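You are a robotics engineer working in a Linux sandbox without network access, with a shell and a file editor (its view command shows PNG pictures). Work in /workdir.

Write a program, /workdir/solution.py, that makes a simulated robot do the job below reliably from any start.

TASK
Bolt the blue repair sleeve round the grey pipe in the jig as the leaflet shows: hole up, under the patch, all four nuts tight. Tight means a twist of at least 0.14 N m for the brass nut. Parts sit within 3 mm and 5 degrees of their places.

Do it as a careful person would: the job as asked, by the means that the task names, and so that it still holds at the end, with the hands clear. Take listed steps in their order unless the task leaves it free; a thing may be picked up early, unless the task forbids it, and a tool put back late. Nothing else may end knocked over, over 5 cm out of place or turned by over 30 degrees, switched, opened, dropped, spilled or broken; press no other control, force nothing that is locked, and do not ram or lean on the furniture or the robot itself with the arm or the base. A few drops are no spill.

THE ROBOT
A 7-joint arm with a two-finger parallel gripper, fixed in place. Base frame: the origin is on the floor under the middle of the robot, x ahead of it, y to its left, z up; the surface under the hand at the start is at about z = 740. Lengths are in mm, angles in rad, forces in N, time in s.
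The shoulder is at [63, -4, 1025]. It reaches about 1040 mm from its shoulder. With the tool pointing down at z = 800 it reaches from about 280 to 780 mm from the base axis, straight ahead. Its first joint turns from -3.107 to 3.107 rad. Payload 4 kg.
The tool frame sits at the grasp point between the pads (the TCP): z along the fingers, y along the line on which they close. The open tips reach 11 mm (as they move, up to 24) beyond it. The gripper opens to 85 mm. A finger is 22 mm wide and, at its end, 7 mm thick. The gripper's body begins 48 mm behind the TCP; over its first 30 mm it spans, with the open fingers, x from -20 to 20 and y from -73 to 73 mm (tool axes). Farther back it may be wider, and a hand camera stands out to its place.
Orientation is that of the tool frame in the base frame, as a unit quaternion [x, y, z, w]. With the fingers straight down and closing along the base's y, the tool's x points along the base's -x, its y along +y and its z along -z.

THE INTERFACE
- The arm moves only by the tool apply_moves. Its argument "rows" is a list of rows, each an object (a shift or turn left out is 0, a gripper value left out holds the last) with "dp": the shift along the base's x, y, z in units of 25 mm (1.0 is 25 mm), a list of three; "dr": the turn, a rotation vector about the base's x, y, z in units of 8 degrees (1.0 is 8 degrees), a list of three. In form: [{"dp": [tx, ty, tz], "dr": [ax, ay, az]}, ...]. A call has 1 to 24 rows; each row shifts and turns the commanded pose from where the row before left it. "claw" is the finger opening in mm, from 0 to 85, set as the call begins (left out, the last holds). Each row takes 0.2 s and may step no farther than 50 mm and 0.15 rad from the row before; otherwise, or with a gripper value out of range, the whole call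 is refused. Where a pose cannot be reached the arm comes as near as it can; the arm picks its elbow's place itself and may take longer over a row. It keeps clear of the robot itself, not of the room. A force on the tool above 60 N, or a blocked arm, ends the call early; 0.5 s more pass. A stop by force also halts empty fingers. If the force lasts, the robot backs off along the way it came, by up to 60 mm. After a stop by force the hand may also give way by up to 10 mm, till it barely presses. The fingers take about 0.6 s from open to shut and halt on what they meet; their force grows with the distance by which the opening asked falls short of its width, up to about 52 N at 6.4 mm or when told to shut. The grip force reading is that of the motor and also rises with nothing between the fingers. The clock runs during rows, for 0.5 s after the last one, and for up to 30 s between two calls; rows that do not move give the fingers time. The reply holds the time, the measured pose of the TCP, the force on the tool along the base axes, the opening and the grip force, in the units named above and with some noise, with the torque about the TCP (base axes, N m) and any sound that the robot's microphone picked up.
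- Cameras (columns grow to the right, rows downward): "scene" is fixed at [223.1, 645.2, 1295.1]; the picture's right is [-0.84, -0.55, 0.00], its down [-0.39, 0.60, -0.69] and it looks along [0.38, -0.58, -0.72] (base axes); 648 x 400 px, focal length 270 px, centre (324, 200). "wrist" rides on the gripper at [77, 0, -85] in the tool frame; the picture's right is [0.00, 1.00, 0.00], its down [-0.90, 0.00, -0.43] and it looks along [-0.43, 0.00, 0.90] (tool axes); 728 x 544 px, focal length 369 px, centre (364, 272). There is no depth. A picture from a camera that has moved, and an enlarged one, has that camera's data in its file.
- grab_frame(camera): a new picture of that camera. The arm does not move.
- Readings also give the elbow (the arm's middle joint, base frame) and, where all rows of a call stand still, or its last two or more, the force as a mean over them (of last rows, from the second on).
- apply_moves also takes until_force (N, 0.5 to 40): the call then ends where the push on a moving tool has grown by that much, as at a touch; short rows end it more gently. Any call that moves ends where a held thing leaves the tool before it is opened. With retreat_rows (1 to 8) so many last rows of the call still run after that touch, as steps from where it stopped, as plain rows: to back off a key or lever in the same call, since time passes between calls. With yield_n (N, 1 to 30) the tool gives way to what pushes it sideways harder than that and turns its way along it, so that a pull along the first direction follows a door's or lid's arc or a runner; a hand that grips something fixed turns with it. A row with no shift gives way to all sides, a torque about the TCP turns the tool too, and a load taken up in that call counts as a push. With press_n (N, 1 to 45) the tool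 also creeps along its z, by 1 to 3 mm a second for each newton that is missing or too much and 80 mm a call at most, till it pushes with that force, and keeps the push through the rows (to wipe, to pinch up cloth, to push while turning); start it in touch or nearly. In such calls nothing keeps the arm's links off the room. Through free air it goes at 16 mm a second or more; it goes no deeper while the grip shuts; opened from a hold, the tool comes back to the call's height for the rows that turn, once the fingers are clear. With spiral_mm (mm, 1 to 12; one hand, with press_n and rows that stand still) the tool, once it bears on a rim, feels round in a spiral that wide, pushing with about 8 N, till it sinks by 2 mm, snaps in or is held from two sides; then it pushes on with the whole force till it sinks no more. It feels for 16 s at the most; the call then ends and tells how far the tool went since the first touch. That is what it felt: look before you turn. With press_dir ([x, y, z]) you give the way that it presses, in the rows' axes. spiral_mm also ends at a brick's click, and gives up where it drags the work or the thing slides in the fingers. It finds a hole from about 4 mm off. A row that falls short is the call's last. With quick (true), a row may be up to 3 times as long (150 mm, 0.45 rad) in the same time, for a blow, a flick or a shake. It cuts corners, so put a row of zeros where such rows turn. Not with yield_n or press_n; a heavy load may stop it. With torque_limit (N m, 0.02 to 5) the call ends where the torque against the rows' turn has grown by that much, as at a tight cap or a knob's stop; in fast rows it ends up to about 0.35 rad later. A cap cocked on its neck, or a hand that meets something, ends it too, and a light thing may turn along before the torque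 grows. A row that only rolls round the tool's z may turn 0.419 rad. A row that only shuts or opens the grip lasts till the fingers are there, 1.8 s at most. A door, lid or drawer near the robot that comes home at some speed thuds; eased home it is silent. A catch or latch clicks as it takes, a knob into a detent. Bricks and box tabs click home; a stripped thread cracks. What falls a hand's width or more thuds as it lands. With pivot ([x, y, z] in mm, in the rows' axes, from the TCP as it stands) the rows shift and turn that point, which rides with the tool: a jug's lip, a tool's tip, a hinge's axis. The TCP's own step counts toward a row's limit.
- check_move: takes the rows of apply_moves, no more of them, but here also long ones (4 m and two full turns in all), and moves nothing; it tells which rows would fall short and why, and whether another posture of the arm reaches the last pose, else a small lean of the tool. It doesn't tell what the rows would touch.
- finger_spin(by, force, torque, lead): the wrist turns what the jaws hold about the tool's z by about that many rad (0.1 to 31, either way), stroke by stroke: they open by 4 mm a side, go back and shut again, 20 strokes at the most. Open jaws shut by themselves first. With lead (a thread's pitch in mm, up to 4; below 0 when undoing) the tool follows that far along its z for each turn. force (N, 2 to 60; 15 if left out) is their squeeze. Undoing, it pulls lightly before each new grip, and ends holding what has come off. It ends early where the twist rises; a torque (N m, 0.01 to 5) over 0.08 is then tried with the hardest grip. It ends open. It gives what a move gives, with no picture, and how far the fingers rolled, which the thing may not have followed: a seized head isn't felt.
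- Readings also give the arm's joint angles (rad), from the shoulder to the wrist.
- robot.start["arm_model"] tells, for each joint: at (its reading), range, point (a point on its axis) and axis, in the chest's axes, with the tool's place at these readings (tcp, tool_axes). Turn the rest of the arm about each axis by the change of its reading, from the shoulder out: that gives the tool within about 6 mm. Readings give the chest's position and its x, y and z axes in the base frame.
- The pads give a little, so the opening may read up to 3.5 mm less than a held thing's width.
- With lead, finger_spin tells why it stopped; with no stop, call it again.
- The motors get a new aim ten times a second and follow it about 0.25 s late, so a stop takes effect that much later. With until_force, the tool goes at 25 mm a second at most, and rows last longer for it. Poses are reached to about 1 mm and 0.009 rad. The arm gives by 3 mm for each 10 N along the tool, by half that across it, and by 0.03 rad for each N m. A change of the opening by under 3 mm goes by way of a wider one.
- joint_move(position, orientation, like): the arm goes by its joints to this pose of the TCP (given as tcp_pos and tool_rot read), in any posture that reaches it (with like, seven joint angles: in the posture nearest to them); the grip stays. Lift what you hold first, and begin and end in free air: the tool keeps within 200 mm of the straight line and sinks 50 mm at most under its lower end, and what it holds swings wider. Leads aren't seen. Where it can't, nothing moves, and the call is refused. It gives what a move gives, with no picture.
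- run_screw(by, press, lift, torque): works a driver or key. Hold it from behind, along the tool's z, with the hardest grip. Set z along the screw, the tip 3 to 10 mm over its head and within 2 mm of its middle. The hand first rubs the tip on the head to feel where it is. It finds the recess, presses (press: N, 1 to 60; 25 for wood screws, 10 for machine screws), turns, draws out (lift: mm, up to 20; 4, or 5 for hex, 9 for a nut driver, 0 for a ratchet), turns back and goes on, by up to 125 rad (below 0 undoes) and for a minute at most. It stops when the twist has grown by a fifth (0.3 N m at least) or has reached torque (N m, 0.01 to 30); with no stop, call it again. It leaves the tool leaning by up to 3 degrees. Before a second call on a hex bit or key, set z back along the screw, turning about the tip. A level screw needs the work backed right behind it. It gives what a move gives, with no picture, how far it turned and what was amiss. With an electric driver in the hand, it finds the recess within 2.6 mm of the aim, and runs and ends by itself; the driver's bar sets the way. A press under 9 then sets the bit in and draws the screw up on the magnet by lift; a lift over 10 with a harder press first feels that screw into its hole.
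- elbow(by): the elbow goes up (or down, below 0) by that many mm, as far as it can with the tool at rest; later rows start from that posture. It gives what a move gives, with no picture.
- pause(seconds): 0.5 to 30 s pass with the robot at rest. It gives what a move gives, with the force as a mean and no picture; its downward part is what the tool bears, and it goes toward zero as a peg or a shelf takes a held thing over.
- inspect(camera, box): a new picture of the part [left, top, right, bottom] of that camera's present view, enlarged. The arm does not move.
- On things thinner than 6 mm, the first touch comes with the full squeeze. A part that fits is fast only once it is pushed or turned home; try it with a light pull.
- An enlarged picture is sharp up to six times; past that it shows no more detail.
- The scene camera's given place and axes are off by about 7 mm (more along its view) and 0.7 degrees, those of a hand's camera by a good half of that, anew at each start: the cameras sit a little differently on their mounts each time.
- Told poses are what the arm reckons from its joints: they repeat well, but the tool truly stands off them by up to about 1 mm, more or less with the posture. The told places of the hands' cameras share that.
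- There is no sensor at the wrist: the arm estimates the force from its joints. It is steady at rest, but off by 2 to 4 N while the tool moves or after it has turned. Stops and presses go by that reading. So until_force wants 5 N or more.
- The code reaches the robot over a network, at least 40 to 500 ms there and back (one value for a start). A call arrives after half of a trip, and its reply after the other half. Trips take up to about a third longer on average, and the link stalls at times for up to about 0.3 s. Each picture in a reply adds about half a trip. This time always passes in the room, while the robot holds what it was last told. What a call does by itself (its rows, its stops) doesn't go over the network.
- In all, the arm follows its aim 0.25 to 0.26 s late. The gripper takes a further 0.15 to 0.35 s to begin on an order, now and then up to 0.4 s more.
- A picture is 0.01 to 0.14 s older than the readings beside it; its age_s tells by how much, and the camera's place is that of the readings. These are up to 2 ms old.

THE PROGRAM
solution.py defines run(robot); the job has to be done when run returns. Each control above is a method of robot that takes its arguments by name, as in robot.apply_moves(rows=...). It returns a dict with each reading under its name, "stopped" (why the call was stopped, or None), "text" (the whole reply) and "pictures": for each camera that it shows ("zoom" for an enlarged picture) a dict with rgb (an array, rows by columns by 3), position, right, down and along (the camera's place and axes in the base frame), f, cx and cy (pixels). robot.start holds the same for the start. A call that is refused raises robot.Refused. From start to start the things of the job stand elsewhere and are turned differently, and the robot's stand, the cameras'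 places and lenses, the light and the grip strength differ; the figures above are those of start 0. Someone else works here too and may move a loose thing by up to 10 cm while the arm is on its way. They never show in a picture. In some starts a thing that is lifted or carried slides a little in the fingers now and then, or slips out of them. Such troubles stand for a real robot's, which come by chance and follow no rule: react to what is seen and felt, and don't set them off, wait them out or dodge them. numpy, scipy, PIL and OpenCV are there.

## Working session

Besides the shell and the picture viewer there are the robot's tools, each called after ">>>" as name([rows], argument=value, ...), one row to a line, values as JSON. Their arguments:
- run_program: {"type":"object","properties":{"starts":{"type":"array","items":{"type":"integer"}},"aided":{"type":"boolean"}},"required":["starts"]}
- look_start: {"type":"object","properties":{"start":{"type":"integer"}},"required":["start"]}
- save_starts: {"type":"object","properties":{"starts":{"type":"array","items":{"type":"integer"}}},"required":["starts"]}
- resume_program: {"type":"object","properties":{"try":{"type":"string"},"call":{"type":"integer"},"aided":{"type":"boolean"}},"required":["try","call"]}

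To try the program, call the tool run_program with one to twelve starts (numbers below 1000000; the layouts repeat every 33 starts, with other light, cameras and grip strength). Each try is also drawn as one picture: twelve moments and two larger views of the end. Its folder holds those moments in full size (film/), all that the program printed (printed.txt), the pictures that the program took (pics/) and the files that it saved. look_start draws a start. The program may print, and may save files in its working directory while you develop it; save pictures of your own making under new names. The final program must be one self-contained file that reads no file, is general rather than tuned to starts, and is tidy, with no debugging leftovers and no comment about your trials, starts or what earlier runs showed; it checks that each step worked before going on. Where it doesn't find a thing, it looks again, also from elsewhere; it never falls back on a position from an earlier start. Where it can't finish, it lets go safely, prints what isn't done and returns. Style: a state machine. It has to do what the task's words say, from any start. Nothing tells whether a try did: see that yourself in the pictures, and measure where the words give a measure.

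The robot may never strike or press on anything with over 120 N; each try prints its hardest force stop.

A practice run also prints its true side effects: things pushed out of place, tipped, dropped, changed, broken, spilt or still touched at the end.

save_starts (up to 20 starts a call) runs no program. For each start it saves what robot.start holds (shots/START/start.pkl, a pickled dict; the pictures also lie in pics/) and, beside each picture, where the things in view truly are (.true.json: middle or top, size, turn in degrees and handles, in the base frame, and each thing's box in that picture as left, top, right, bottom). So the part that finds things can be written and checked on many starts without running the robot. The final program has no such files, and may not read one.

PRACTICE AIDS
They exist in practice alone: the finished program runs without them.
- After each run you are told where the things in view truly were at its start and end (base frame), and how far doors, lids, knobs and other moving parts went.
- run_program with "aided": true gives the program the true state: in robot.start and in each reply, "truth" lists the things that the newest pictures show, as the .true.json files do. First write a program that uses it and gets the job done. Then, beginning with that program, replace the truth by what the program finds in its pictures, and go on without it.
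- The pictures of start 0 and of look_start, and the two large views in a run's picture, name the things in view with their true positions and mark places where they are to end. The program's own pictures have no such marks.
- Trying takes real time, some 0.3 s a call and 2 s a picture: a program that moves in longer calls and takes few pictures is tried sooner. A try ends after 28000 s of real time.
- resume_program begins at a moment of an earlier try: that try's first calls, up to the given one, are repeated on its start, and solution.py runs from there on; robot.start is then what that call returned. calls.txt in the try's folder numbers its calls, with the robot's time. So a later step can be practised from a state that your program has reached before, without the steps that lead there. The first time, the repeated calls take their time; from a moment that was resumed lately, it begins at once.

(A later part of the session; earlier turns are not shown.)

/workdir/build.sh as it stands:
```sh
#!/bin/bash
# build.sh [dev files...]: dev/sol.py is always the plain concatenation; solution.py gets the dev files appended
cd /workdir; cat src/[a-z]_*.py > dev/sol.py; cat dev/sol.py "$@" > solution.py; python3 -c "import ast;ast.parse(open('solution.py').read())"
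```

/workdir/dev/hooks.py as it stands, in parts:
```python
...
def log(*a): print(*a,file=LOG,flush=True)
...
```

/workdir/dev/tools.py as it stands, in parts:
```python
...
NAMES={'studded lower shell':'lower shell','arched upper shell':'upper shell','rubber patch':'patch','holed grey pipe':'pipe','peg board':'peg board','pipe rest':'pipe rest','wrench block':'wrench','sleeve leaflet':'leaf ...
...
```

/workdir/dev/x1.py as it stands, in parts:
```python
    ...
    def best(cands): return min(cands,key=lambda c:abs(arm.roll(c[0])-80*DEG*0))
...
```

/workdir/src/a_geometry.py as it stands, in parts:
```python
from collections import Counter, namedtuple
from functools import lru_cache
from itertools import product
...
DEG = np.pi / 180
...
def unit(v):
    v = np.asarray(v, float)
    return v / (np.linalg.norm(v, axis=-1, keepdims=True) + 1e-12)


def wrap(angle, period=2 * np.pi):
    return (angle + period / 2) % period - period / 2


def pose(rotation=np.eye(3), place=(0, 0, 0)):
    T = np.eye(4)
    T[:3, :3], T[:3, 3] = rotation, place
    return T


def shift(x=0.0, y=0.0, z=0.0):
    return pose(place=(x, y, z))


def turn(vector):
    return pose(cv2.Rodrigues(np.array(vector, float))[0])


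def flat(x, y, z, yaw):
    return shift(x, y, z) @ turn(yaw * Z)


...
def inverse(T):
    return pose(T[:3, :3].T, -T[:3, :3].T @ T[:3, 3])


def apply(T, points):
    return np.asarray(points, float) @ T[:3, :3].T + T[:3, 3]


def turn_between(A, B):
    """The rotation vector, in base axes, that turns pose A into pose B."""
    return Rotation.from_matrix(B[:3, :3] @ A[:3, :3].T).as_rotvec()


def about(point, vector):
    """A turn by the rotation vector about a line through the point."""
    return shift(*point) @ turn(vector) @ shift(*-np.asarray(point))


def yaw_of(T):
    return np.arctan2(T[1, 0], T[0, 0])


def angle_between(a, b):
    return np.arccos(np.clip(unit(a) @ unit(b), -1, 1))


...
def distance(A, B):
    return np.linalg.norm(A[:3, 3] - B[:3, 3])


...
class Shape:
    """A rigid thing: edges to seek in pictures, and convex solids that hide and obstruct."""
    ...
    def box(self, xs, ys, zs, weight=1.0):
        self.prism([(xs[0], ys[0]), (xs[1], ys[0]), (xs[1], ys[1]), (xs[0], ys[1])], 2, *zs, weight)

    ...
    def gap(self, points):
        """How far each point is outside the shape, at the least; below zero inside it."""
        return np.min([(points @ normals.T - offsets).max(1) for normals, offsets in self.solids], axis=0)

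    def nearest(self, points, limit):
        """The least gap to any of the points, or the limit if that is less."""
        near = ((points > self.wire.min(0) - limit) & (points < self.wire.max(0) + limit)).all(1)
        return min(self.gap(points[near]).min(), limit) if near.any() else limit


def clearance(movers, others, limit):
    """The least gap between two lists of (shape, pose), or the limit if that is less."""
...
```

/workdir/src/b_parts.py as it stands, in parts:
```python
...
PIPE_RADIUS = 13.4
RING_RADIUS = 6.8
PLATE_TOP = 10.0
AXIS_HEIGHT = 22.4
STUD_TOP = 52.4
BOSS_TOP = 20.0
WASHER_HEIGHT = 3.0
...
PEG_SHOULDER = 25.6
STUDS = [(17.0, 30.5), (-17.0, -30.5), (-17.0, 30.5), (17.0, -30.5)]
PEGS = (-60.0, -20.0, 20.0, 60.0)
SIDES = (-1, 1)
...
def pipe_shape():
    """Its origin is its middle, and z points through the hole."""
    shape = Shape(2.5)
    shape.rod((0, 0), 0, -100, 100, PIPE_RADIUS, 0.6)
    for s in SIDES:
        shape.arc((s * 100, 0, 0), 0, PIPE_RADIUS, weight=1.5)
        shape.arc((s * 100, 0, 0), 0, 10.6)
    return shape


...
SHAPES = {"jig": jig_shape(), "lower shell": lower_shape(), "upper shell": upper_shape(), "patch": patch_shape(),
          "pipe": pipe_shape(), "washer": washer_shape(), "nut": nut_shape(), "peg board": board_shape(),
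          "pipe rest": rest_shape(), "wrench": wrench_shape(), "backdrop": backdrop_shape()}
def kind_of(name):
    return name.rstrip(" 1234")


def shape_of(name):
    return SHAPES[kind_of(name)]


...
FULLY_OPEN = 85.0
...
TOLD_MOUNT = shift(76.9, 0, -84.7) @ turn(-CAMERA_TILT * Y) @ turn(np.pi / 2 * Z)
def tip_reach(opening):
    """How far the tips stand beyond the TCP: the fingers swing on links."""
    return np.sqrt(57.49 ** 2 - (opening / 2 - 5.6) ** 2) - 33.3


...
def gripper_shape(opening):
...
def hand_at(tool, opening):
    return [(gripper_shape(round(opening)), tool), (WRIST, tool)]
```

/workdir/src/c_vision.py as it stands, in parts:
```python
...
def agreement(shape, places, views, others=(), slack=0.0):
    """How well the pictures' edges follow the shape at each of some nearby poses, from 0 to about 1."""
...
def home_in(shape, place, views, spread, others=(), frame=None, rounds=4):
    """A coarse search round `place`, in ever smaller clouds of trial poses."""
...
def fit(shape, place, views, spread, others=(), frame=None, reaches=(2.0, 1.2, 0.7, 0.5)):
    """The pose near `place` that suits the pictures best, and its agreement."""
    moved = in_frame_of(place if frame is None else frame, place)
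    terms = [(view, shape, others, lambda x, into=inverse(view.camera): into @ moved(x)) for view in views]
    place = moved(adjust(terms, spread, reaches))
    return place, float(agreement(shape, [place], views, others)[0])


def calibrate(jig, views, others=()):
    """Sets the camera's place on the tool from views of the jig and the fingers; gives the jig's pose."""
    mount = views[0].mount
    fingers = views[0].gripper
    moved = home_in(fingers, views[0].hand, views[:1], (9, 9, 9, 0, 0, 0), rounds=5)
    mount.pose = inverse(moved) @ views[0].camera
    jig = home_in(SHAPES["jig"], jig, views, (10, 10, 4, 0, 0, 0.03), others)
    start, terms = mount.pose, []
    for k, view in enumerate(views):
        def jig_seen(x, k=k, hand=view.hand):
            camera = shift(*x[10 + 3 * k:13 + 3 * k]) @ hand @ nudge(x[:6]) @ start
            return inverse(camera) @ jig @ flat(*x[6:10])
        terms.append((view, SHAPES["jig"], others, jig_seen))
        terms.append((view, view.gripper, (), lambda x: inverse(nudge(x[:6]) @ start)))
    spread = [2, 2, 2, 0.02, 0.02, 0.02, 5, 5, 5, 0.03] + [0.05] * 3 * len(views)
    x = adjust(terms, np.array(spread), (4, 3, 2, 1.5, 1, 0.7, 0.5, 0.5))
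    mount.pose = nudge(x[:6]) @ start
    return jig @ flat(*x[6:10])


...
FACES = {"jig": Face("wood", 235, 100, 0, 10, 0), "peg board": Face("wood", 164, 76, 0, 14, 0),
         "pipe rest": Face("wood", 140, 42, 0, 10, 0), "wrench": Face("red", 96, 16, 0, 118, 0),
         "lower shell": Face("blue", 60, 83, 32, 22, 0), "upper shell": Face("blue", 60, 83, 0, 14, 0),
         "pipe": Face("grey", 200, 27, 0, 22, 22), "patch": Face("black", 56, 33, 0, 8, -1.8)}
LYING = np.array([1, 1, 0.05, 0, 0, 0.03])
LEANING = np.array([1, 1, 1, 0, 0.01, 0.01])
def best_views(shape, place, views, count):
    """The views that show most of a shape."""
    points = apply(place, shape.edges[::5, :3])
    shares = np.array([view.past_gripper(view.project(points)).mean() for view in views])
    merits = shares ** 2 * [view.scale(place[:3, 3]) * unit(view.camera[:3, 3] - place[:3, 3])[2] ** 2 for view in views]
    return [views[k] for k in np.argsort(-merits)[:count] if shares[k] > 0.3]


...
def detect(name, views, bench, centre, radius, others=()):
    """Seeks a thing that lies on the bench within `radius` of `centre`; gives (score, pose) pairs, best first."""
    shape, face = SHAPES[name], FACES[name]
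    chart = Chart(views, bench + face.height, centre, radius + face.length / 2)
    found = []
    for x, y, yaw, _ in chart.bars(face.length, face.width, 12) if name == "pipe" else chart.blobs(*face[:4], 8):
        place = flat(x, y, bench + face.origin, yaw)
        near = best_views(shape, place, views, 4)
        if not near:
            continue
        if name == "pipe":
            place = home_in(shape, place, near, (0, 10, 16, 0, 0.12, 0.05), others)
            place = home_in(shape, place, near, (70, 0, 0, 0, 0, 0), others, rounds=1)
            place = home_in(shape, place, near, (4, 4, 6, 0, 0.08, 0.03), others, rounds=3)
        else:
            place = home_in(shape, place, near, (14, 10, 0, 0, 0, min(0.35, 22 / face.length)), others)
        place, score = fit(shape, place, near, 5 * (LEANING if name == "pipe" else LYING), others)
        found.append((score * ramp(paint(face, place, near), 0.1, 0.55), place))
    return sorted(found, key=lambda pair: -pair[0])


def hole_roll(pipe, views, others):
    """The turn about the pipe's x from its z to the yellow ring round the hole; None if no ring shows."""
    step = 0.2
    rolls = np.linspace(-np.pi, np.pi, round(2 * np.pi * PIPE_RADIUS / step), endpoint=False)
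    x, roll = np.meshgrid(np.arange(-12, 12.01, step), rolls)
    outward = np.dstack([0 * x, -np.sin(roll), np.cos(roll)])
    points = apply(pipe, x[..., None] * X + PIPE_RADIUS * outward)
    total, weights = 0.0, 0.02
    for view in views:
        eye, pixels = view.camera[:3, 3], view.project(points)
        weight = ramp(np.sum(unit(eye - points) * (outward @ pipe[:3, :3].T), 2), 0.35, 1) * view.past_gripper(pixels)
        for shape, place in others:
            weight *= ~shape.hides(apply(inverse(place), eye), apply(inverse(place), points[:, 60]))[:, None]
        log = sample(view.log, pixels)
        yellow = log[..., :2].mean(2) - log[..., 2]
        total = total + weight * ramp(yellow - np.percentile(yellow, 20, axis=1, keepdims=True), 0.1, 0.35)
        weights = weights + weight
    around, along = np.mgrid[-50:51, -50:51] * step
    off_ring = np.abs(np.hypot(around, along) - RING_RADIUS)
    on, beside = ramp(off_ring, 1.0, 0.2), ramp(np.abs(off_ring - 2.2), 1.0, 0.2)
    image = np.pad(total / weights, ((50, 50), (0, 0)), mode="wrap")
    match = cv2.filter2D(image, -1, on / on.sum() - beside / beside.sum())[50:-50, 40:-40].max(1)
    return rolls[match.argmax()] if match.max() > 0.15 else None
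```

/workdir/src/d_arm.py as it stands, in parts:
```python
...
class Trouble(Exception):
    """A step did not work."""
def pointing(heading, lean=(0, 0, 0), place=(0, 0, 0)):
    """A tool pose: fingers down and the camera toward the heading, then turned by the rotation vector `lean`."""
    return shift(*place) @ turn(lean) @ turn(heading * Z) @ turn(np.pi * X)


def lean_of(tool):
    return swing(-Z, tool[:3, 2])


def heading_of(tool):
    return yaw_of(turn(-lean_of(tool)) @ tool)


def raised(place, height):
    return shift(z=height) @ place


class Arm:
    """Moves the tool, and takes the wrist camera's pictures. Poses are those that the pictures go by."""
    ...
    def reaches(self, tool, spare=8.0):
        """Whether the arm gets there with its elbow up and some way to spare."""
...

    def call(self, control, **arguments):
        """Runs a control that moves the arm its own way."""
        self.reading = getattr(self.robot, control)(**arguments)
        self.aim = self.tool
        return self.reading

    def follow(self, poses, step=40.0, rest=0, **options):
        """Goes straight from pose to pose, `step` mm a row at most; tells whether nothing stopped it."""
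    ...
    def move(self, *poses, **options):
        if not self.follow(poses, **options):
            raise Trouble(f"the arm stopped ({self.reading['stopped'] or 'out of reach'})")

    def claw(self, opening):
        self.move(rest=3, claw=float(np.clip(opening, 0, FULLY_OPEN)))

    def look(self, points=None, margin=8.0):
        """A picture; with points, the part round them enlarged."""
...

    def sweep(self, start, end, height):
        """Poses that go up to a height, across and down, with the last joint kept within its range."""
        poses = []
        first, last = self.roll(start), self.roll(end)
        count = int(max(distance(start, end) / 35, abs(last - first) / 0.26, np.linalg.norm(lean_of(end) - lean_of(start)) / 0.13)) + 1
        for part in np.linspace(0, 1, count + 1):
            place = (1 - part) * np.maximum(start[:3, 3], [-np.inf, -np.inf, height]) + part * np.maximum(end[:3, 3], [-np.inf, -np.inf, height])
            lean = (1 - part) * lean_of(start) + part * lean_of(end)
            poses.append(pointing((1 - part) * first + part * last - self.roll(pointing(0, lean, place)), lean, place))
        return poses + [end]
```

```bash
cd /workdir && python3 - <<'E'
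p='src/c_vision.py'; s=open(p).read()
s=s.replace("np.arange(-12, 12.01, step)","np.arange(-80, 81) * step").replace("points[:, 60]","points[:, 80]")
s=s.replace('''np.mgrid[-50:51, -50:51] * step
    off_ring = np.abs(np.hypot(around, along) - RING_RADIUS)''','''np.mgrid[-70:71, -60:61] * step
    off_ring = np.abs(np.hypot(PIPE_RADIUS * np.sin(around / PIPE_RADIUS), along) - RING_RADIUS)''')
s=s.replace("((50, 50), (0, 0))","((70, 70), (0, 0))").replace("[50:-50, 40:-40]","[70:-70, 60:-60]")
s=s.replace('''def calibrate(jig''','''def recognise(shape, guess, views, spread, others=(), frame=None):
    """The score and the pose of a shape that lies within `spread` of a guess."""
    starts = (guess, home_in(shape, guess, views, spread, others, frame))
    fits = [fit(shape, start, views, np.divide(spread, 3), others, frame) for start in starts]
    return max(fits, key=lambda pair: pair[0])


def calibrate(jig''')
s=s.replace('''"""The pose near `place` that suits the pictures best, and its agreement."""''','''"""The agreement and the pose, near `place`, that suit the pictures best."""''')
s=s.replace("return place, float(agreement(shape, [place], views, others)[0])","return float(agreement(shape, [place], views, others)[0]), place")
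s=s.replace("place, score = fit(","score, place = fit(")
open(p,'w').write(s)
p='src/b_parts.py'; s=open(p).read()
s=s.replace("RING_RADIUS = 6.8","RING_RADIUS = 8.6")
open(p,'w').write(s)
p='src/d_arm.py'; s=open(p).read()
s=s.replace('''    def call(self''','''    def within_reach(self, tool, pivot=None):
        """The pose, leant toward the robot about the pivot as far as it takes to reach it."""
        pivot = tool[:3, 3] if pivot is None else pivot
        axis = unit(np.cross(pivot - self.shoulder, Z))
        leant = (about(pivot, lean * DEG * axis) @ tool for lean in range(50))
        return next(filter(self.reaches, leant), tool)

    def viewpoint(self, target, roll, away):
        """The tool pose that shows the target, clear of the fingers, from that far away."""
        tool = pointing(roll + np.arctan2(*(target - self.shoulder)[1::-1]))
        sight = self.mount.pose[:3, 3] + away * apply(turn(-15 * DEG * Y), Z)
        return self.within_reach(shift(*(target - apply(tool, sight))) @ tool, target)

    def call(self''')
a=s.index('    def sweep')
s=s[:a]+'''    def sweep(self, target, height):
        """The poses of a way to above the target, no lower than the height, with the last joint within its range."""
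        ends = [np.r_[tool[:2, 3], max(tool[2, 3], height), lean_of(tool), self.roll(tool)] for tool in (self.aim, target)]
        change = ends[1] - ends[0]
        count = int(max(np.linalg.norm(change[:3]) / 38, np.linalg.norm(change[3:]) / 0.13)) + 2
        return [self.within_reach(pointing(row[6] - self.roll(pointing(0, row[3:6], row[:3])), row[3:6], row[:3]))
                for row in np.linspace(*ends, count)]

    def fly(self, poses, **options):
        """A move through free air, at whose end the reckoned aim is drawn toward the measured pose."""
        self.move(*poses, rest=1, **options)
        self.aim = shift(*0.3 * (self.tool - self.aim)[:3, 3]) @ about(self.aim[:3, 3], 0.3 * turn_between(self.aim, self.tool)) @ self.aim

    def feel(self, target, force):
        """Goes slowly to the target, or until something is in the way."""
        self.follow([target], step=5, until_force=force)
'''
open(p,'w').write(s)
E
cat > src/e_grips.py <<'E'


# ---------------------------------------------------------------- ways to grip the parts

# A pinch: the tool's heading in the part's frame (at 0 the fingers close along y), the middle between the
# finger tips, the width there, how far the tool may lean about the closing line, and how unwelcome it is.
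Pinch = namedtuple("Pinch", "heading tips width lean cost")
PINCHES = {
    "lower shell": [Pinch(90, (0, y, 8), 59.6, 30, abs(y) / 4) for y in (0, -20, 20, -29, 29)]
    + [Pinch(0, (x, 0, 25), 69, 30, 14) for x in (-17, 17)],
    "upper shell": [Pinch(0, (0, 0, 10), 76.3, 4, 0), Pinch(90, (0, 0, 14.7), 60, 20, 6)]
    + [Pinch(90, (0, y, 2), 60, 20, 10) for y in (-30.5, 30.5)] + [Pinch(0, (x, 0, 10), 80.6, 30, 14) for x in (-17, 17)],
    "pipe": [Pinch(0, (s * x, 0, -5), 26.8, 20, cost) for s in SIDES
             for x, cost in ((53, 0), (48, 1), (59, 1), (65, 3), (0, 0), (24, 1))],
    "patch": [Pinch(0, (x, 0, 3), 32, 30, abs(x) / 2) for x in (0, -4, 4, -9, 9, -16, 16)] + [Pinch(90, (0, 0, 8), 56, 40, 10)],
    "washer": [Pinch(heading, (0, 0, z), 18.5, 12, cost) for heading in range(0, 180, 15) for z, cost in ((-1.5, 0), (0.5, 20))],
    "nut": [Pinch(heading, (0, 0, 2.5), 13, 12, 0) for heading in (0, 60, 120)]}

# A grip: the tool's pose in the part's frame, and the opening with which the fingers go round the part.
Grip = namedtuple("Grip", "hold width opening cost")


@lru_cache(maxsize=None)
def grips_of(kind):
    leans = sorted({s * lean for s in SIDES for lean in (0, 2, 4, 6, 9, 12, 16, 20, 25, 30, 40)})
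    rolls = range(-45, 46, 5) if kind == "pipe" else [0]
    grips = []
    for pinch, flip, lean, roll, room in product(PINCHES[kind], (0, 180), leans, rolls, (8, 4.5)):
        if abs(lean) <= pinch.lean:
            tips = np.add(pinch.tips, 11 * abs(np.sin(lean * DEG)) * Z)
            hold = turn(roll * DEG * X) @ pointing((pinch.heading + flip) * DEG, place=tips) @ turn(lean * DEG * Y)
            grips.append(Grip(hold @ shift(z=-tip_reach(pinch.width)), pinch.width, min(pinch.width + room, FULLY_OPEN),
                              pinch.cost + 2 * abs(lean) + abs(roll) / 3 + 2 * (8 - room)))
    return grips
E
cat > src/f_bench.py <<'E'


# ---------------------------------------------------------------- what is where

PARTS = ("lower shell", "pipe", "patch", "upper shell")
WASHERS = tuple(f"washer {k}" for k in (1, 2, 3, 4))
NUTS = tuple(f"nut {k}" for k in (1, 2, 3, 4))
LIKELY, SURE = 0.25, 0.42


class Bench:
    """Knows where things are, by looking at them, and takes the hand past them."""

    def __init__(self, arm):
        self.arm = arm
        self.level = 740.0
        self.places = {}
        self.pegged = {}
        self.held = None
        self.in_hand = None

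    def others(self, *names):
        return [(shape_of(name), place) for name, place in self.places.items() if name not in (*names, self.held)]

    def hiding(self, name, place):
        """The other things near enough to hide some of it."""
        return [(shape, there) for shape, there in self.others(name, "backdrop") if distance(place, there) < 220]

    def note(self, name, place):
        self.places[name] = place
        if name == "peg board":
            self.places.update({piece: place @ on_board for piece, on_board in self.pegged.items()})

    def travel(self, target, opening=None):
        """Takes the hand to the target: high when it is empty, and as low as is clear when it carries a part."""
        def clear(tool):
            load = [(shape_of(self.held), tool @ self.in_hand)] if self.held else []
            return (all(apply(place, shape.wire)[:, 2].min() > self.level + 25 for shape, place in load)
                    and clearance(hand_at(tool, opening or self.arm.opening) + load, self.others(), 12) >= 12)

        for height in range(60 if self.held else 130, 300, 10):
            way = self.arm.sweep(target, self.level + height)
            if all(map(clear, way)):
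                break
        self.arm.fly([*way, target], **({} if opening is None else {"claw": float(opening)}))

    def view(self, spot, roll, away):
        self.travel(self.arm.viewpoint(np.array(spot, float), roll * DEG, away), FULLY_OPEN)
        return self.arm.look()

    def scan(self, roll):
        """Pictures of all the bench within reach, out along its near side and back along its far side."""
        near = [self.view((490, y, self.level), roll, 380) for y in (60, 250, 440, 630)]
        return near + [self.view((680, y, self.level), roll - 170, 380) for y in (600, 430, 260, 90)]

    def detect(self, name, views, centre=(580, 330), radius=380):
        return [pair for pair in detect(name, views, self.level, centre, radius, self.others(name, "backdrop")) if pair[0] > LIKELY]

    def survey(self, roll):
        """Finds the jig, calibrates the camera on it, and notes what else the pictures show."""
        views = self.scan(roll)
        jigs = self.detect("jig", views)
        if not jigs:
            raise Trouble("the jig is not to be seen")
        jig = calibrate(jigs[0][1], best_views(SHAPES["jig"], jigs[0][1], views, 4))
        close = []
        for turned in (-130, 0, 130):
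            close.append(self.view(jig[:3, 3] + 15 * Z, turned, 230))
            close.append(self.arm.look(apply(jig, list(product((-37, 37), (-29, 29), [14])))))
        jig = calibrate(calibrate(jig, close), close)
        if agreement(SHAPES["jig"], [jig], close)[0] < LIKELY:
            raise Trouble("the views of the jig do not agree")
        self.level, self.places = jig[2, 3], {"jig": jig}
        views += close[::2]
        for name in ("peg board", "wrench", *PARTS, "pipe rest"):
            for _, place in self.detect(name, views)[:1]:
                self.note(name, place)
        if "peg board" not in self.places:
            self.find("peg board")
        board = self.places["peg board"]
        near = best_views(SHAPES["peg board"], board, views, 4)
        side = max(SIDES, key=lambda s: sum(agreement(SHAPES["washer"], [board @ shift(x, 20 * s, PEG_SHOULDER)], near)[0] for x in PEGS))
        for washer, nut, x in zip(WASHERS, NUTS, PEGS):
            self.pegged[washer] = shift(x, 20 * side, PEG_SHOULDER)
            self.pegged[nut] = flat(x, -20 * side, PEG_SHOULDER, np.pi / 2)
        self.note("peg board", board)
        back = max(apply(place, shape.wire)[:, 0].max() for shape, place in self.others("wrench"))
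        self.note("backdrop", shift(max(jig[0, 3] + 120, back + 15), jig[1, 3], self.level))

    def close_up(self, name, place):
        return self.arm.look(apply(place, shape_of(name).wire))

    def confirm(self, name, guess, spread, views=None):
        """Whether a close look shows the thing near the guess; if so, its place is noted."""
        score, place = recognise(shape_of(name), guess, views or [self.close_up(name, guess)], spread, self.hiding(name, guess))
        if score > SURE:
            self.note(name, place)
        return score > SURE

    def find(self, name):
        """Seeks a thing anew: round its last place, and then over all the bench."""
        if name in self.pegged:
            return self.find("peg board")
        last = self.places.pop(name, None)
        for everywhere in (False, True)[last is None:]:
            if everywhere:
                found = self.detect(name, self.scan(40))
            else:
                found = self.detect(name, [self.view(last[:3, 3], roll, 330) for roll in (-90, 0, 90)], last[:3, 3], 150)
            for _, place in found[:3]:
                views = []
                for roll in (-60, 60):
                    self.view(place[:3, 3], roll, 250)
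                    views.append(self.close_up(name, place))
                if last is not None and abs(wrap(yaw_of(place) - yaw_of(last))) > np.pi / 2:
                    place = place @ turn(np.pi * Z)
                if self.confirm(name, place, (6, 4, 3, 0.02, 0.04, 0.04), views):
                    return None
        raise Trouble(f"the {name} is not to be found")

    def check_hold(self):
        """Looks how the part sits in the fingers, as it may have slid."""
        shape = shape_of(self.held)
        view = self.close_up(self.held, self.arm.tool @ self.in_hand)
        guess, tips = view.hand @ self.in_hand, view.hand @ shift(z=tip_reach(self.arm.opening) - 4)
        others = self.hiding(self.held, guess)
        score, place = fit(shape, guess, [view], (1, 1, 0.05, 0.003, 0.003, 0.02), others, tips)
        for spread in ((3, 1, 3, 0.02, 0.1, 0.05), (10, 1, 8, 0.02, 0.4, 0.05)):
            slid = recognise(shape, guess, [view], spread, others, tips)
            if slid[0] > score + 0.08:
                score, place = slid
        if score < SURE:
            raise Trouble(f"the {self.held} does not sit well in the fingers")
        self.in_hand = inverse(view.hand) @ place
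        return place
E
cat > src/g_hand.py <<'E'


# ---------------------------------------------------------------- picking and placing

APPROACH = 55.0

# How far over its place a part is last looked at, and how far over it the fingers take it (below 0: they press).
RISE = {"lower shell": 15, "pipe": 20, "patch": 34, "upper shell": 38, "washer": 17, "nut": 7}
SHORT = {"washer": 2.5, "nut": -3.0}


def both_ways(place):
    return [place, place @ turn(np.pi * Z)]


def any_way(place):
    return [place @ turn(k * 15 * DEG * Z) for k in range(24)]


class Hand:
    """Takes parts and puts them down."""

    def __init__(self, bench):
        self.bench, self.arm = bench, bench.arm
        self.origin = None
        self.blocked = []

    def fits(self, tool, opening, others, room):
        """Whether the hand can be at that pose, and back out of it, with that much room."""
        lowest = apply(tool, gripper_shape(round(opening)).wire)[:, 2].min()
        return (self.arm.reaches(tool) and self.arm.reaches(raised(tool, 20), 5) and lowest > self.bench.level
                and all(clearance(hand_at(tool @ shift(z=-back), opening), others, room) >= room for back in (0, 15, 35, APPROACH)))

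    def plan(self, name, goals, grips=None):
        """The best grip on a part, and the one of goals(grip) to take it to; None if no grip will do."""
        arm, place, others = self.arm, self.bench.places[name], self.bench.others(name)
        roll = arm.roll(arm.aim)

        def cost(grip):
            tool = place @ grip.hold
            failed = sum(distance(tool, bad) < 12 and np.linalg.norm(np.cross(tool[:3, 1], bad[:3, 1])) < 0.3 for bad in self.blocked)
            return grip.cost + abs(arm.roll(tool) - roll) + 30 * failed

        grips = sorted(grips or grips_of(kind_of(name)), key=cost)
        for room, grip in product((3.0, 0.4), grips):
            tool = place @ grip.hold
            if self.fits(tool, grip.opening, others, room) and self.fits(tool, grip.opening, [(shape_of(name), place)], 0.4):
                for goal in sorted(goals(grip), key=lambda goal: abs(arm.roll(goal @ grip.hold) - arm.roll(tool))):
                    if self.fits(raised(goal, max(SHORT.get(kind_of(name), 0), 0)) @ grip.hold, grip.opening, others, 0.2):
                        return grip, goal
        return None

    def reach_for(self, name, planner):
        """Brings the open fingers round a part, by a plan that is made anew after each look; gives the plan."""
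        arm, bench = self.arm, self.bench
        seen = False
        for _ in range(8):
            if name not in bench.places:
                bench.find(name)
            grip, goal = planner()
            tool = bench.places[name] @ grip.hold
            above = arm.within_reach(tool @ shift(z=-APPROACH))
            if seen and distance(arm.aim, above) < 15 and np.linalg.norm(turn_between(arm.aim, above)) < 0.3:
                arm.fly([above, arm.within_reach(tool @ shift(z=-APPROACH + 10))], claw=grip.opening)
                arm.feel(tool, 10)
                if distance(arm.tool, tool) > 2.5:
                    self.blocked.append(tool)
                    raise Trouble(f"the fingers met something on their way to the {name}")
                return grip, goal
            bench.travel(above, min(grip.opening + 20, FULLY_OPEN))
            seen = bench.confirm(name, bench.places[name], 4 * (LEANING if name == "pipe" else LYING))
            if not seen:
                bench.find(name)
        raise Trouble(f"the {name} is not where it was seen")

    def take(self, name, grip):
        arm, bench = self.arm, self.bench
        arm.claw(grip.width - (4.5 if name == "patch" else 8))
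        if not -4 < arm.opening - grip.width < 1.5:
            raise Trouble(f"the fingers did not close on the {name}")
        self.origin = bench.places[name]
        bench.held, bench.in_hand = name, inverse(arm.tool) @ self.origin
        bench.check_hold()
        bench.pegged.pop(name, None)
        arm.move(raised(arm.aim, 16), step=8)

    def put(self, goal):
        """Lowers the held part onto the goal."""
        arm, bench, kind = self.arm, self.bench, kind_of(self.bench.held)

        def tool_for(height):
            return raised(goal, height) @ inverse(bench.in_hand)

        if np.linalg.norm((goal - self.origin)[:2, 3]) < 5:
            arm.fly([tool_for(RISE[kind])])
        else:
            bench.travel(arm.within_reach(tool_for(RISE[kind])))
        for _ in range(4):
            bench.check_hold()
            arm.move(tool_for(RISE[kind] - 3))
            arm.feel(tool_for(SHORT.get(kind, 0)), 8)
            off = (bench.check_hold() - goal)[:3, 3]
            if np.hypot(*off[:2]) < (1.4 if kind == "nut" else 2.5) and off[2] < 2 + max(SHORT.get(kind, 0), 0):
                return
            arm.fly([raised(arm.aim, RISE[kind] - min(off[2], RISE[kind] - 4))], step=8)
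        raise Trouble(f"the {bench.held} does not go down into its place")

    def let_go(self):
        """Opens the fingers and backs them out."""
        arm, bench = self.arm, self.bench
        if bench.held:
            bench.note(bench.held, arm.tool @ bench.in_hand)
        bench.held = None
        if arm.reading["gripper_force"] > 4:
            arm.claw(arm.opening + 6)
        arm.fly([arm.aim @ shift(z=-20), arm.within_reach(arm.aim @ shift(z=-APPROACH))], step=15)

    def transfer(self, name, planner):
        """Takes a part to the planned goal and sees that it is there; gives that goal."""
        grip, goal = self.reach_for(name, planner)
        self.take(name, grip)
        self.put(goal)
        self.let_go()
        if not self.bench.confirm(name, goal, (3, 3, 0.3, 0.01, 0.01, 0.05)):
            raise Trouble(f"the {name} is not where it was put")
        return goal
E
cat > src/h_job.py <<'E'


# ---------------------------------------------------------------- the job

PITCH = 1.25
TORQUE = 0.25
TRIES = 6


class Job:
    """The state machine: each state is a method that does one step, checks it and gives the next state."""

    def __init__(self, robot):
        self.arm = Arm(robot)
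        self.bench = Bench(self.arm)
        self.hand = Hand(self.bench)
        self.done = []
        self.troubles = Counter()

    def seat(self, name):
        """The pose of a part in the finished sleeve."""
        if name == "lower shell":
            return self.bench.places["jig"] @ shift(z=PLATE_TOP)
        lower = self.bench.places["lower shell"]
        axis = flat(*lower[:2, 3], self.bench.level + PLATE_TOP + AXIS_HEIGHT, yaw_of(lower))
        if name in PARTS:
            return axis
        return axis @ shift(*STUDS[int(name[-1]) - 1], BOSS_TOP + WASHER_HEIGHT * (name in NUTS))

    def free_places(self, name):
        """Where a part can be put down for a while."""
        bench = self.bench
        if name == "pipe" and "pipe rest" in bench.places:
            yield bench.places["pipe rest"] @ shift(z=8.5 + PIPE_RADIUS * np.sqrt(2))
        others = bench.others(name)
        known = cv2.convexHull(np.float32([place[:2, 3] for _, place in bench.others("backdrop")]))
        spots = [(x, y) for x, y in product(range(380, 700, 15), range(0, 600, 15)) if cv2.pointPolygonTest(known, (x, y), False) > 0]
        places = [shift(x, y, bench.level - shape_of(name).wire[:, 2].min()) for x, y in spots]
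        yield from sorted(places, key=lambda place: distance(place, bench.places[name]) / 20
                          - min(shape.gap(apply(inverse(there), [place[:3, 3]]))[0] for shape, there in others))[:4]

    def plan(self, name, places, ways):
        def goals(grip):
            upright = turn(np.arctan2(-grip.hold[1, 2], -grip.hold[2, 2]) * X) if name == "pipe" else np.eye(4)
            return [way @ upright for way in ways(place)]

        for place in places:
            plan = self.hand.plan(name, goals)
            if plan:
                return plan
        return None

    def parking(self, name):
        plan = self.plan(name, self.free_places(name), both_ways if name == "pipe" else any_way)
        if plan is None:
            raise Trouble(f"no grip on the {name} is free")
        return plan

    def install(self, name):
        """Puts a part in its seat, by way of a free place if no one grip serves for both taking and seating it."""
        seat, ways = self.seat(name), both_ways if name in PARTS else any_way
        for _ in range(3):
            goal = self.hand.transfer(name, lambda: self.plan(name, [seat], ways) or self.parking(name))
            if distance(goal, seat) < 1 and distance(self.bench.places[name], seat) < 2.2:
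                self.done.append(name)
                return
        raise Trouble(f"the {name} is not in its seat")

    def survey(self):
        start = self.arm.viewpoint(np.array([490, 60, self.bench.level]), 70 * DEG, 380)
        self.arm.call("joint_move", position=start[:3, 3].tolist(), like=[0.1, 0.5, 0, 1.4, 0, 1.3, 1.2],
                      orientation=Rotation.from_matrix(start[:3, :3]).as_quat().tolist())
        self.bench.survey(70 + 15 * sum(self.troubles.values()))
        return self.clear_jig

    def clear_jig(self):
        bench, space = self.bench, Shape()
        space.box((-78, 78), (-45, 45), (PLATE_TOP, 80), 0)
        for name in PARTS[1:]:
            if name == "pipe" and name not in bench.places:
                bench.find(name)
            if name in bench.places and clearance([(shape_of(name), bench.places[name])], [(space, bench.places["jig"])], 1) < 0:
                self.hand.transfer(name, lambda: self.parking(name))
        return self.lower_shell

    def lower_shell(self):
        self.install("lower shell")
        return self.pipe

    def pipe(self):
        self.install("pipe")
        return self.hole_up

    def hole_up(self):
        bench, seat = self.bench, self.seat("pipe")
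        ring = apply(seat, list(product((-14, 14), (-14, 14), (0, 14))))
        others = bench.hiding("pipe", seat)
        self.bench.travel(self.arm.within_reach(min((way @ pointing(0, place=(-53, 0, 75)) for way in both_ways(seat)),
                          key=lambda tool: abs(self.arm.roll(tool) - self.arm.roll(self.arm.aim)))), 60)
        roll = hole_roll(seat, [self.arm.look(ring)], others)
        if roll is not None and abs(roll) < 2 * DEG:
            self.done.append("hole up")
            return self.patch
        wanted = np.pi * np.sign(seat[1, 0]) if roll is None else -roll

        def planner():
            off = apply(inverse(seat), bench.places["pipe"][:3, 3])
            bench.note("pipe", seat @ shift(off[0]))
            for step in np.unique(np.minimum(abs(wanted), np.arange(80, 0, -10) * DEG))[::-1] * np.sign(wanted):
                grips = [grip._replace(cost=grip.cost + 30 * angle_between(apply(turn(step * X), grip.hold[:3, 2]), -Z))
                         for grip in grips_of("pipe") if abs(grip.hold[0, 2]) < 0.01 and grip.hold[0, 3] * grip.hold[0, 0] < -40]
                plan = self.hand.plan("pipe", lambda grip: [seat @ turn(step * X)], grips)
                if plan:
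                    return plan
            raise Trouble("the pipe cannot be rolled")

        self.hand.transfer("pipe", planner)
        return self.hole_up

    def patch(self):
        self.install("patch")
        return self.upper_shell

    def upper_shell(self):
        self.install("upper shell")
        return self.washers

    def washers(self):
        for name in WASHERS:
            if name not in self.done:
                self.install(name)
        return self.nuts

    def nuts(self):
        for name in NUTS:
            if name not in self.done:
                top = raised(self.seat(name), STUD_TOP - AXIS_HEIGHT - BOSS_TOP - WASHER_HEIGHT)
                grip, goal = self.hand.reach_for(name, lambda: self.plan(name, [top], any_way))
                self.hand.take(name, grip)
                self.hand.put(goal)
                self.screw(name)
                self.done.append(name)
        return self.tighten

    def screw(self, name):
        """Turns the nut between the fingers down until it is tight on its washer."""
        arm, bench, seat = self.arm, self.bench, self.seat(name)
        if bench.held:
            bench.note(name, arm.tool @ bench.in_hand)
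        bench.held = None
        for _ in range(5):
            before = bench.places[name][2, 3] - seat[2, 3]
            reply = arm.call("finger_spin", by=31, force=15, lead=PITCH, torque=TORQUE)
            height = max(before - PITCH * reply["fingers rolled"] / (2 * np.pi), 0)
            guess = flat(*raised(seat, height)[:3, 3], heading_of(arm.tool))
            if not bench.confirm(name, guess, (0.6, 0.6, 4, 0, 0, 0.5)):
                raise Trouble(f"{name} is not on its stud")
            height = bench.places[name][2, 3] - seat[2, 3]
            if "twist" in (reply["stopped"] or ""):
                if height > 1.5:
                    raise Trouble(f"{name} binds above its washer")
                self.hand.let_go()
                return
            tips = apply(arm.aim, tip_reach(13) * Z)
            arm.move(shift(*(raised(seat, height + 2.5)[:3, 3] - tips)) @ arm.aim)
        raise Trouble(f"{name} does not come tight")

    def tighten(self):
        for name in NUTS:
            if f"{name} tight" not in self.done:
                self.hand.reach_for(name, lambda: self.hand.plan(name, lambda grip: [self.bench.places[name]]))
                self.screw(name)
                self.done.append(f"{name} tight")
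        return self.finish

    def finish(self):
        self.bench.view(self.seat("pipe")[:3, 3], np.degrees(self.arm.roll(self.arm.aim)), 330)
        print("The sleeve is bolted on.")

    def recover(self):
        """Puts back what the fingers still hold, and brings the hand clear."""
        arm, bench = self.arm, self.bench
        if bench.held and arm.reading["gripper_force"] > 4:
            bench.travel(raised(self.hand.origin, 16) @ inverse(bench.in_hand))
            arm.feel(self.hand.origin @ inverse(bench.in_hand), 8)
        self.hand.let_go()

    def run(self):
        state = self.survey
        while state:
            try:
                state = state()
            except (Trouble, self.arm.robot.Refused) as trouble:
                print(f"{state.__name__}: {trouble}")
                self.troubles[len(self.done)] += 1
                self.recover()
                if self.troubles[len(self.done)] >= TRIES:
                    print("Not finished. Done so far:", ", ".join(self.done) or "nothing")
                    return


def run(robot):
    Job(robot).run()
E
cat > dev/hooks2.py <<'E'

# ---- tracing of the real program (dev only); goes after hooks.py
STATE={'fits':[],'notes':[]}
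JOB=[None]
def _wrap(cls,name,post=None,pre=None):
    f=getattr(cls,name) if cls else globals()[name]
    def g(*a,**k):
        if pre: pre(*a,**k)
        t=time.process_time(); o=f(*a,**k)
        if post: post(o,time.process_time()-t,*a,**k)
        return o
    g.__name__=name
    if cls: setattr(cls,name,g)
    else: globals()[name]=g
def ps(T): return f'[{T[0,3]:.1f} {T[1,3]:.1f} {T[2,3]:.1f}] yaw {yaw_of(T)/DEG:.1f} tilt {angle_between(T[:3,2],Z)/DEG:.1f}'
TN={'studded lower shell':'lower shell','arched upper shell':'upper shell','rubber patch':'patch','holed grey pipe':'pipe','peg board':'peg board','pipe rest':'pipe rest','wrench block':'wrench','thick washer':'washer','brass nut':'nut'}
def tru(name,T,truth=None):
    c=[t for t in (JOB[0].arm.robot.truth if truth is None else truth) if TN.get(t['name'])==kind_of(name)]
    if not c: return 'truth -'
    t=min(c,key=lambda t:np.linalg.norm(T[:2,3]-t['centre'][:2])); return f"truth {t['centre']} {t['yaw']:.0f} tilt {t['tilt']} d={np.linalg.norm(T[:2,3]-t['centre'][:2]):.1f}"
def _init(o,t,s,r): JOB[0]=s
_wrap(Job,'__init__',_init)
def _look(o,t,s,*a,**k): o.n=s.robot.n; o.truth=s.robot.truth; STATE['last']=o.n
_wrap(Arm,'look',_look)
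def _rec(o,t,shape,guess,views,spread,*a,**k):
    n=[k for k,v in SHAPES.items() if v is shape][0]; STATE['rec']=(o,[v.n for v in views])
_wrap(None,'recognise',_rec)
def _conf(o,t,s,name,guess,*a,**k):
    (sc,T),ns=STATE['rec']; STATE['fits'].append((ns,name,T,sc))
    log(f'CONFIRM {name} {o} {sc:.2f} {ps(T)} off {(T-guess)[:3,3]} {tru(name,T)} #{ns[-1]} {t:.1f}s')
_wrap(Bench,'confirm',_conf)
_ch=Bench.check_hold
def _check(s):
    H=s.in_hand; t=time.process_time()
    try: o=_ch(s)
    except Trouble:
        (sc,T),ns=STATE['rec']; STATE['fits'].append((ns,s.held,T,sc)); log(f'HOLD-FAIL {s.held} {sc:.2f} {tru(s.held,T)} #{ns[-1]}'); raise
    (sc,T),ns=STATE['rec']; STATE['fits'].append((ns,s.held,o,sc))
    log(f'HOLD {s.held} {sc:.2f} moved {(s.in_hand-H)[:3,3]} {turn_between(H,s.in_hand)/DEG} {ps(o)} {tru(s.held,o)} #{ns[-1]} {time.process_time()-t:.1f}s'); return o
Bench.check_hold=_check
def _det(o,t,name,views,*a,**k):
    truth=[x for v in views for x in v.truth]
    log(f'DETECT {name} {[round(float(s),2) for s,_ in o[:4]]} '+(f'{ps(o[0][1])} {tru(name,o[0][1],truth)}' if o else '')+f' {t:.1f}s')
_wrap(None,'detect',_det)
def _cal(o,t,jig,views,*a):
    e=inverse(TOLD_MOUNT)@views[0].mount.pose; log(f'CAL {ps(o)} {agreement(SHAPES["jig"],[o],views)[0]:.2f} mount {e[:3,3]} {turn_between(np.eye(4),e)/DEG} {t:.1f}s')
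_wrap(None,'calibrate',_cal)
def _plan(o,t,s,name,*a,**k):
    log(f'PLAN {name} {t:.1f}s '+('NONE' if o is None else f'hold {o[0].hold[:3,3]} z {o[0].hold[:3,2]} w {o[0].width} op {o[0].opening} cost {o[0].cost:.0f} goal {ps(o[1])}'))
_wrap(Hand,'plan',_plan)
_wrap(None,'hole_roll',lambda o,t,pipe,*a:log('ROLL',None if o is None else round(o/DEG,1),tru('pipe',pipe)))
for _n in ('survey','clear_jig','lower_shell','pipe','hole_up','patch','upper_shell','washers','nuts','tighten','finish','recover'):
    if hasattr(Job,_n): _wrap(Job,_n,pre=lambda s,_n=_n:(log('=====',_n,s.arm.reading['clock']),STATE['notes'].append((_n,s.arm.robot.n,dict(s.bench.places),dict(s.bench.pegged),list(s.done)))))
_ti=Trouble.__init__
def _tr(s,m): _ti(s,m); log('TROUBLE',m)
Trouble.__init__=_tr
_run2=run
def run(robot):
    _run2(robot); j=JOB[0]
    STATE.update(mount=j.arm.mount.pose,places=j.bench.places,level=j.bench.level,done=j.done,rec=None); pickle.dump(STATE,open('state.pkl','wb')); log('END',j.done,'cpu',time.process_time())
E
cat > dev/short.py <<'E'

# dev: stop after the upper shell
def _stop(s): return None
_stop.__name__='washers'
Job.washers=_stop
TRIES=3
E
./build.sh dev/hooks.py dev/hooks2.py dev/short.py
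cat > dev/t_plan.py <<'E'
from tools import *
# offline planning on the true layouts
J={0:(605,280),1:(555,230),2:(655,230),3:(705,280),4:(655,280),5:(705,230),6:(655,280),7:(655,380),8:(555,230),9:(555,330),10:(605,380),11:(555,180),12:(655,330),13:(605,280),14:(655,280),15:(655,330),18:(655,230),19:(655,230),20:(705,230)}
class R: pass
def world(s):
    r=R(); r.start=pickle.load(open(f'/workdir/shots/{s}/start.pkl','rb')); job=Job(r); b=job.bench
    th={NAMES[t['name']]:t for f in glob.glob(f'/workdir/runs/00[56]_start{s}/s?.pkl') for t in pickle.load(open(f,'rb'))['truth'] if t['name'] in NAMES}
    b.places['jig']=flat(*J[s],740,np.pi/2)
    for n,t in th.items():
        if n!='leaflet': b.places[n]=flat(*t['centre'][:2],max(753.4,t['centre'][2]) if n=='pipe' else 740+FACES[n].origin,t['yaw']*DEG)
    for w,n,x in zip(WASHERS,NUTS,PEGS): b.pegged[w]=shift(x,20,PEG_SHOULDER); b.pegged[n]=flat(x,-20,PEG_SHOULDER,np.pi/2)
    b.note('peg board',b.places['peg board'])
    back=max(apply(place, shape.wire)[:, 0].max() for shape, place in b.others("wrench")); b.note('backdrop',shift(max(J[s][0]+120,back+15),J[s][1],740))
    job.arm.aim=pointing(1.5,place=(500,200,900))
    return job,b
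if __name__=='__main__':
  for s in map(int,sys.argv[1:]):
    job,b=world(s); out=f'{s}'
    def show(n,f):
        global out
        t=time.time()
        try: p=f()
        except Trouble: p=None
        t=time.time()-t
        if p is None or p[0].cost>0 or t>1: out+=f' | {n} '+('NONE' if p is None else f'c{p[0].cost:.0f} w{p[0].width} lean{angle_between(p[0].hold[:3,2],-Z)/DEG:.0f}')+f' {t:.1f}s'
        return p
    if s in (8,13,18,20): b.note('pipe',show('park',lambda:job.parking('pipe'))[1])
    for n in PARTS+WASHERS+NUTS:
        seat=job.seat(n); ways=both_ways if n in PARTS else any_way
        p=show(n,lambda:job.plan(n,[raised(seat,7*(n in NUTS))],ways))
        if p is None:
            p=show('park',lambda:job.parking(n))
            if p: b.note(n,p[1]); out+=f' at {p[1][:2,3]-J[s]}'; show(n,lambda:job.plan(n,[seat],ways))
        b.pegged.pop(n,None); b.note(n,seat)
    print(out,flush=True)
E
cd dev; export OMP_NUM_THREADS=1 OPENBLAS_NUM_THREADS=1; (timeout 500 python3 t_plan.py 0 1 2 3 4 5 6 7 8 9 >o1.txt 2>&1 & timeout 500 python3 t_plan.py 10 11 12 13 14 15 18 19 20 > o2.txt 2>&1; wait); cat o1.txt o2.txt
```

```text
0 | pipe c0 w26.8 lean0 1.7s
1 | upper shell c6 w60 lean0 0.1s
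2
3 | patch c42 w32 lean20 0.2s | upper shell c4 w76.3 lean2 0.1s | washer 2 c4 w18.5 lean2 0.6s | washer 4 c8 w18.5 lean4 1.9s | nut 2 c4 w13 lean2 0.2s | nut 4 c8 w13 lean4 0.6s
4 | pipe c5 w26.8 lean15 0.8s | patch c18 w32 lean9 0.2s
5 | upper shell c46 w80.6 lean16 0.1s | nut 4 c4 w13 lean2 0.2s
6 | pipe c13 w26.8 lean5 17.0s
7 | washer 2 c4 w18.5 lean2 0.6s | washer 4 c8 w18.5 lean4 1.9s | nut 2 c4 w13 lean2 0.2s | nut 4 c8 w13 lean4 0.6s
8 | pipe c25 w26.8 lean12 51.7s
9
10 | pipe c5 w26.8 lean15 1.6s
11
12
13 | park c3 w26.8 lean5 1.2s | pipe c27 w26.8 lean13 40.8s
14 | pipe c1 w26.8 lean0 0.8s
15 | pipe c2 w26.8 lean5 0.8s | patch NONE 0.1s | park NONE 0.3s
18 | park c1 w26.8 lean0 0.8s | pipe c25 w26.8 lean12 29.0s | patch c49 w32 lean20 8.1s
19
20 | park c15 w26.8 lean6 22.8s | pipe c21 w26.8 lean9 55.3s | nut 4 c4 w13 lean2 0.2s
```

```bash
cd /workdir && python3 - <<'E'
p='src/a_geometry.py'; s=open(p).read()
a=s.index('    def nearest')
s=s[:a]+'''    @cached_property
    def bounds(self):
        """The middle and the half sizes of the box round the shape."""
        return (self.wire.max(0) + self.wire.min(0)) / 2, np.ptp(self.wire, axis=0) / 2

    def nearest(self, other, place, limit):
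        """The least gap to the edges of another shape at a pose in this one's frame, or the limit if that is less."""
        middle, half = self.bounds
        if (np.abs(apply(place, other.bounds[0]) - middle) > half + limit + np.abs(place[:3, :3]) @ other.bounds[1]).any():
            return limit
        points = apply(place, other.wire)
        points = points[(np.abs(points - middle) < half + limit).all(1)]
        return min(self.gap(points).min(), limit) if len(points) else limit


def clearance(movers, others, limit):
    """The least gap between two lists of (shape, pose), or the limit if that is less."""
    least = limit
    for (shape, place), (other, there) in product(movers, others):
        into = inverse(there) @ place
        least = min(least, other.nearest(shape, into, limit), shape.nearest(other, inverse(into), limit))
        if least < 0:
            break
    return least
'''
s=s.replace("from functools import lru_cache","from functools import cached_property, lru_cache")
open(p,'w').write(s)

p='src/e_grips.py'; s=open(p).read()
s=s.replace("Pinch(90, (0, 0, 8), 56, 40, 10)","Pinch(90, (0, 0, 3.5), 56, 50, 10)").replace("25, 30, 40)","25, 30, 35, 40, 45, 50)")
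s=s.replace('''            tips = np.add(pinch.tips, 11 * abs(np.sin(lean * DEG)) * Z)
            hold = turn(roll * DEG * X) @ pointing((pinch.heading + flip) * DEG, place=tips) @ turn(lean * DEG * Y)
''','''            hold = (turn(roll * DEG * X) @ pointing((pinch.heading + flip) * DEG, place=pinch.tips)
                    @ shift(pivot * np.sin(lean * DEG), 0, -11 * abs(np.sin(lean * DEG))) @ turn(lean * DEG * Y))
''')
s=s.replace('''    grips = []
''','''    pivot = 20 if kind == "patch" else 4
    grips = []
''')
s=s.replace('''def grips_of(kind):
''','''def grips_of(kind):
    """Every pinch, from both sides and at every lean; leaning fingers keep their lowest corner at the pinch's height."""
''')
open(p,'w').write(s)

p='src/g_hand.py'; s=open(p).read()
a=s.index('    def fits'); b=s.index('    def reach_for')
s=s[:a]+'''    def room(self, tool, opening, others):
        """The room that the hand has at a pose and on its way out of it, up to 3 mm; below 0 if it cannot be there."""
        if not (self.arm.reaches(tool) and self.arm.reaches(raised(tool, 20), 5)):
            return -1.0
        room = 3.0 if apply(tool, gripper_shape(round(opening)).wire)[:, 2].min() > self.bench.level else -1.0
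        for back in (0, 15, 35, APPROACH):
            if room > 0:
                room = clearance(hand_at(tool @ shift(z=-back), opening), others, room)
        return room

    def plan(self, name, goals, grips=None):
        """The best grip on a part, and the one of goals(grip) to take it to; None if no grip will do."""
        arm, place, others = self.arm, self.bench.places[name], self.bench.others(name)
        roll, rooms = arm.roll(arm.aim), {}

        def room(tool, opening):
            key = (*tool.round(2).flat, opening)
            if key not in rooms:
                rooms[key] = self.room(tool, opening, others)
            return rooms[key]

        options = []
        for grip in grips or grips_of(kind_of(name)):
            tool = place @ grip.hold
            failed = sum(distance(tool, bad) < 12 and abs(tool[:3, 1] @ bad[:3, 1]) > 0.95 for bad in self.blocked)
            cost = grip.cost + abs(arm.roll(tool) - roll) + 30 * failed
            options += [(cost + extra, needed, grip, tool) for needed, extra in ((3.0, 0), (1.5, 10), (0.4, 30))]
        for _, needed, grip, tool in sorted(options, key=lambda option: option[0]):
            if room(tool, grip.opening) >= needed:
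                for goal in sorted(goals(grip), key=lambda goal: abs(arm.roll(goal @ grip.hold) - arm.roll(tool))):
                    if (room(raised(goal, max(SHORT.get(kind_of(name), 0), 0)) @ grip.hold, grip.opening) > 0.2
                            and self.room(tool, grip.opening, [(shape_of(name), place)]) > 0.4):
                        return grip, goal
        return None

'''+s[b:]
open(p,'w').write(s)
p='src/h_job.py'; s=open(p).read()
s=s.replace('''            yield bench.places["pipe rest"] @ shift(z=8.5 + PIPE_RADIUS * np.sqrt(2))''','''            yield from (bench.places["pipe rest"] @ shift(x, 0, 8.5 + PIPE_RADIUS * np.sqrt(2)) for x in (-20, 20))''')
open(p,'w').write(s)
E
./build.sh dev/hooks.py dev/hooks2.py dev/short.py
cd dev; export OMP_NUM_THREADS=1 OPENBLAS_NUM_THREADS=1; (timeout 500 python3 t_plan.py 0 1 2 3 4 5 6 7 8 9 >o1.txt 2>&1 & timeout 500 python3 t_plan.py 10 11 12 13 14 15 18 19 20 > o2.txt 2>&1; wait); cat o1.txt o2.txt; python3 -c "
from tools import *
g=[g for g in grips_of('patch') if g.cost==40][0]; print(g.hold); w=apply(g.hold,gripper_shape(32).wire); print(w[w[:,2].argmin()])"
```

```text
0 | pipe c0 w26.8 lean0 1.5s
1 | upper shell c6 w60 lean0 0.0s
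2
3 | patch c47 w32 lean20 0.1s | upper shell c4 w76.3 lean2 0.0s | washer 2 c4 w18.5 lean2 0.2s | washer 4 c8 w18.5 lean4 0.6s | nut 2 c4 w13 lean2 0.1s | nut 4 c8 w13 lean4 0.2s
4 | pipe c5 w26.8 lean15 0.8s | patch c18 w32 lean9 0.1s
5 | upper shell c32 w80.6 lean9 0.0s | nut 4 c4 w13 lean2 0.1s
6 | pipe c13 w26.8 lean5 3.6s
7 | washer 2 c4 w18.5 lean2 0.3s | washer 4 c8 w18.5 lean4 0.7s | nut 2 c4 w13 lean2 0.1s | nut 4 c8 w13 lean4 0.2s
8
9
10 | pipe c5 w26.8 lean15 1.5s
11
12
13 | park c3 w26.8 lean0 0.8s | pipe c3 w26.8 lean0 0.8s
14 | pipe c1 w26.8 lean0 0.8s
15 | pipe c2 w26.8 lean5 0.7s | patch NONE 0.1s | park c100 w56 lean45 0.2s at [-110. -105.]
18 | park c5 w26.8 lean5 0.8s | pipe c3 w26.8 lean0 0.8s | patch c7 w32 lean0 0.7s
19
20 | park c3 w26.8 lean0 0.9s | pipe c3 w26.8 lean0 0.8s | nut 4 c4 w13 lean2 0.1s
[[ 0.94  0.   -0.34  1.11]
 [-0.   -1.   -0.    0.  ]
 [-0.34  0.   -0.94 28.6 ]
 [ 0.    0.    0.    1.  ]]
[ 3.5 16.   3. ]
```

```bash
cd /workdir && python3 - <<'E'
p='src/f_bench.py'; s=open(p).read()
s=s.replace('''    def note(self, name, place):
        self.places[name] = place
''','''    def note(self, name, place):
        if name == "pipe":
            place = place @ turn(np.arctan2(-place[2, 1], place[2, 2]) * X)
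        self.places[name] = place
''')
open(p,'w').write(s)
p='src/b_parts.py'; s=open(p).read()
s=s.replace('"""Its origin is its middle, and z points through the hole."""','"""Its origin is its middle, and its z points up wherever the hole is."""')
open(p,'w').write(s)
E
./build.sh dev/hooks.py dev/hooks2.py dev/short.py; python3 -m pyflakes dev/sol.py 2>&1 | head
```

```text
python3.13: No module named pyflakes
```

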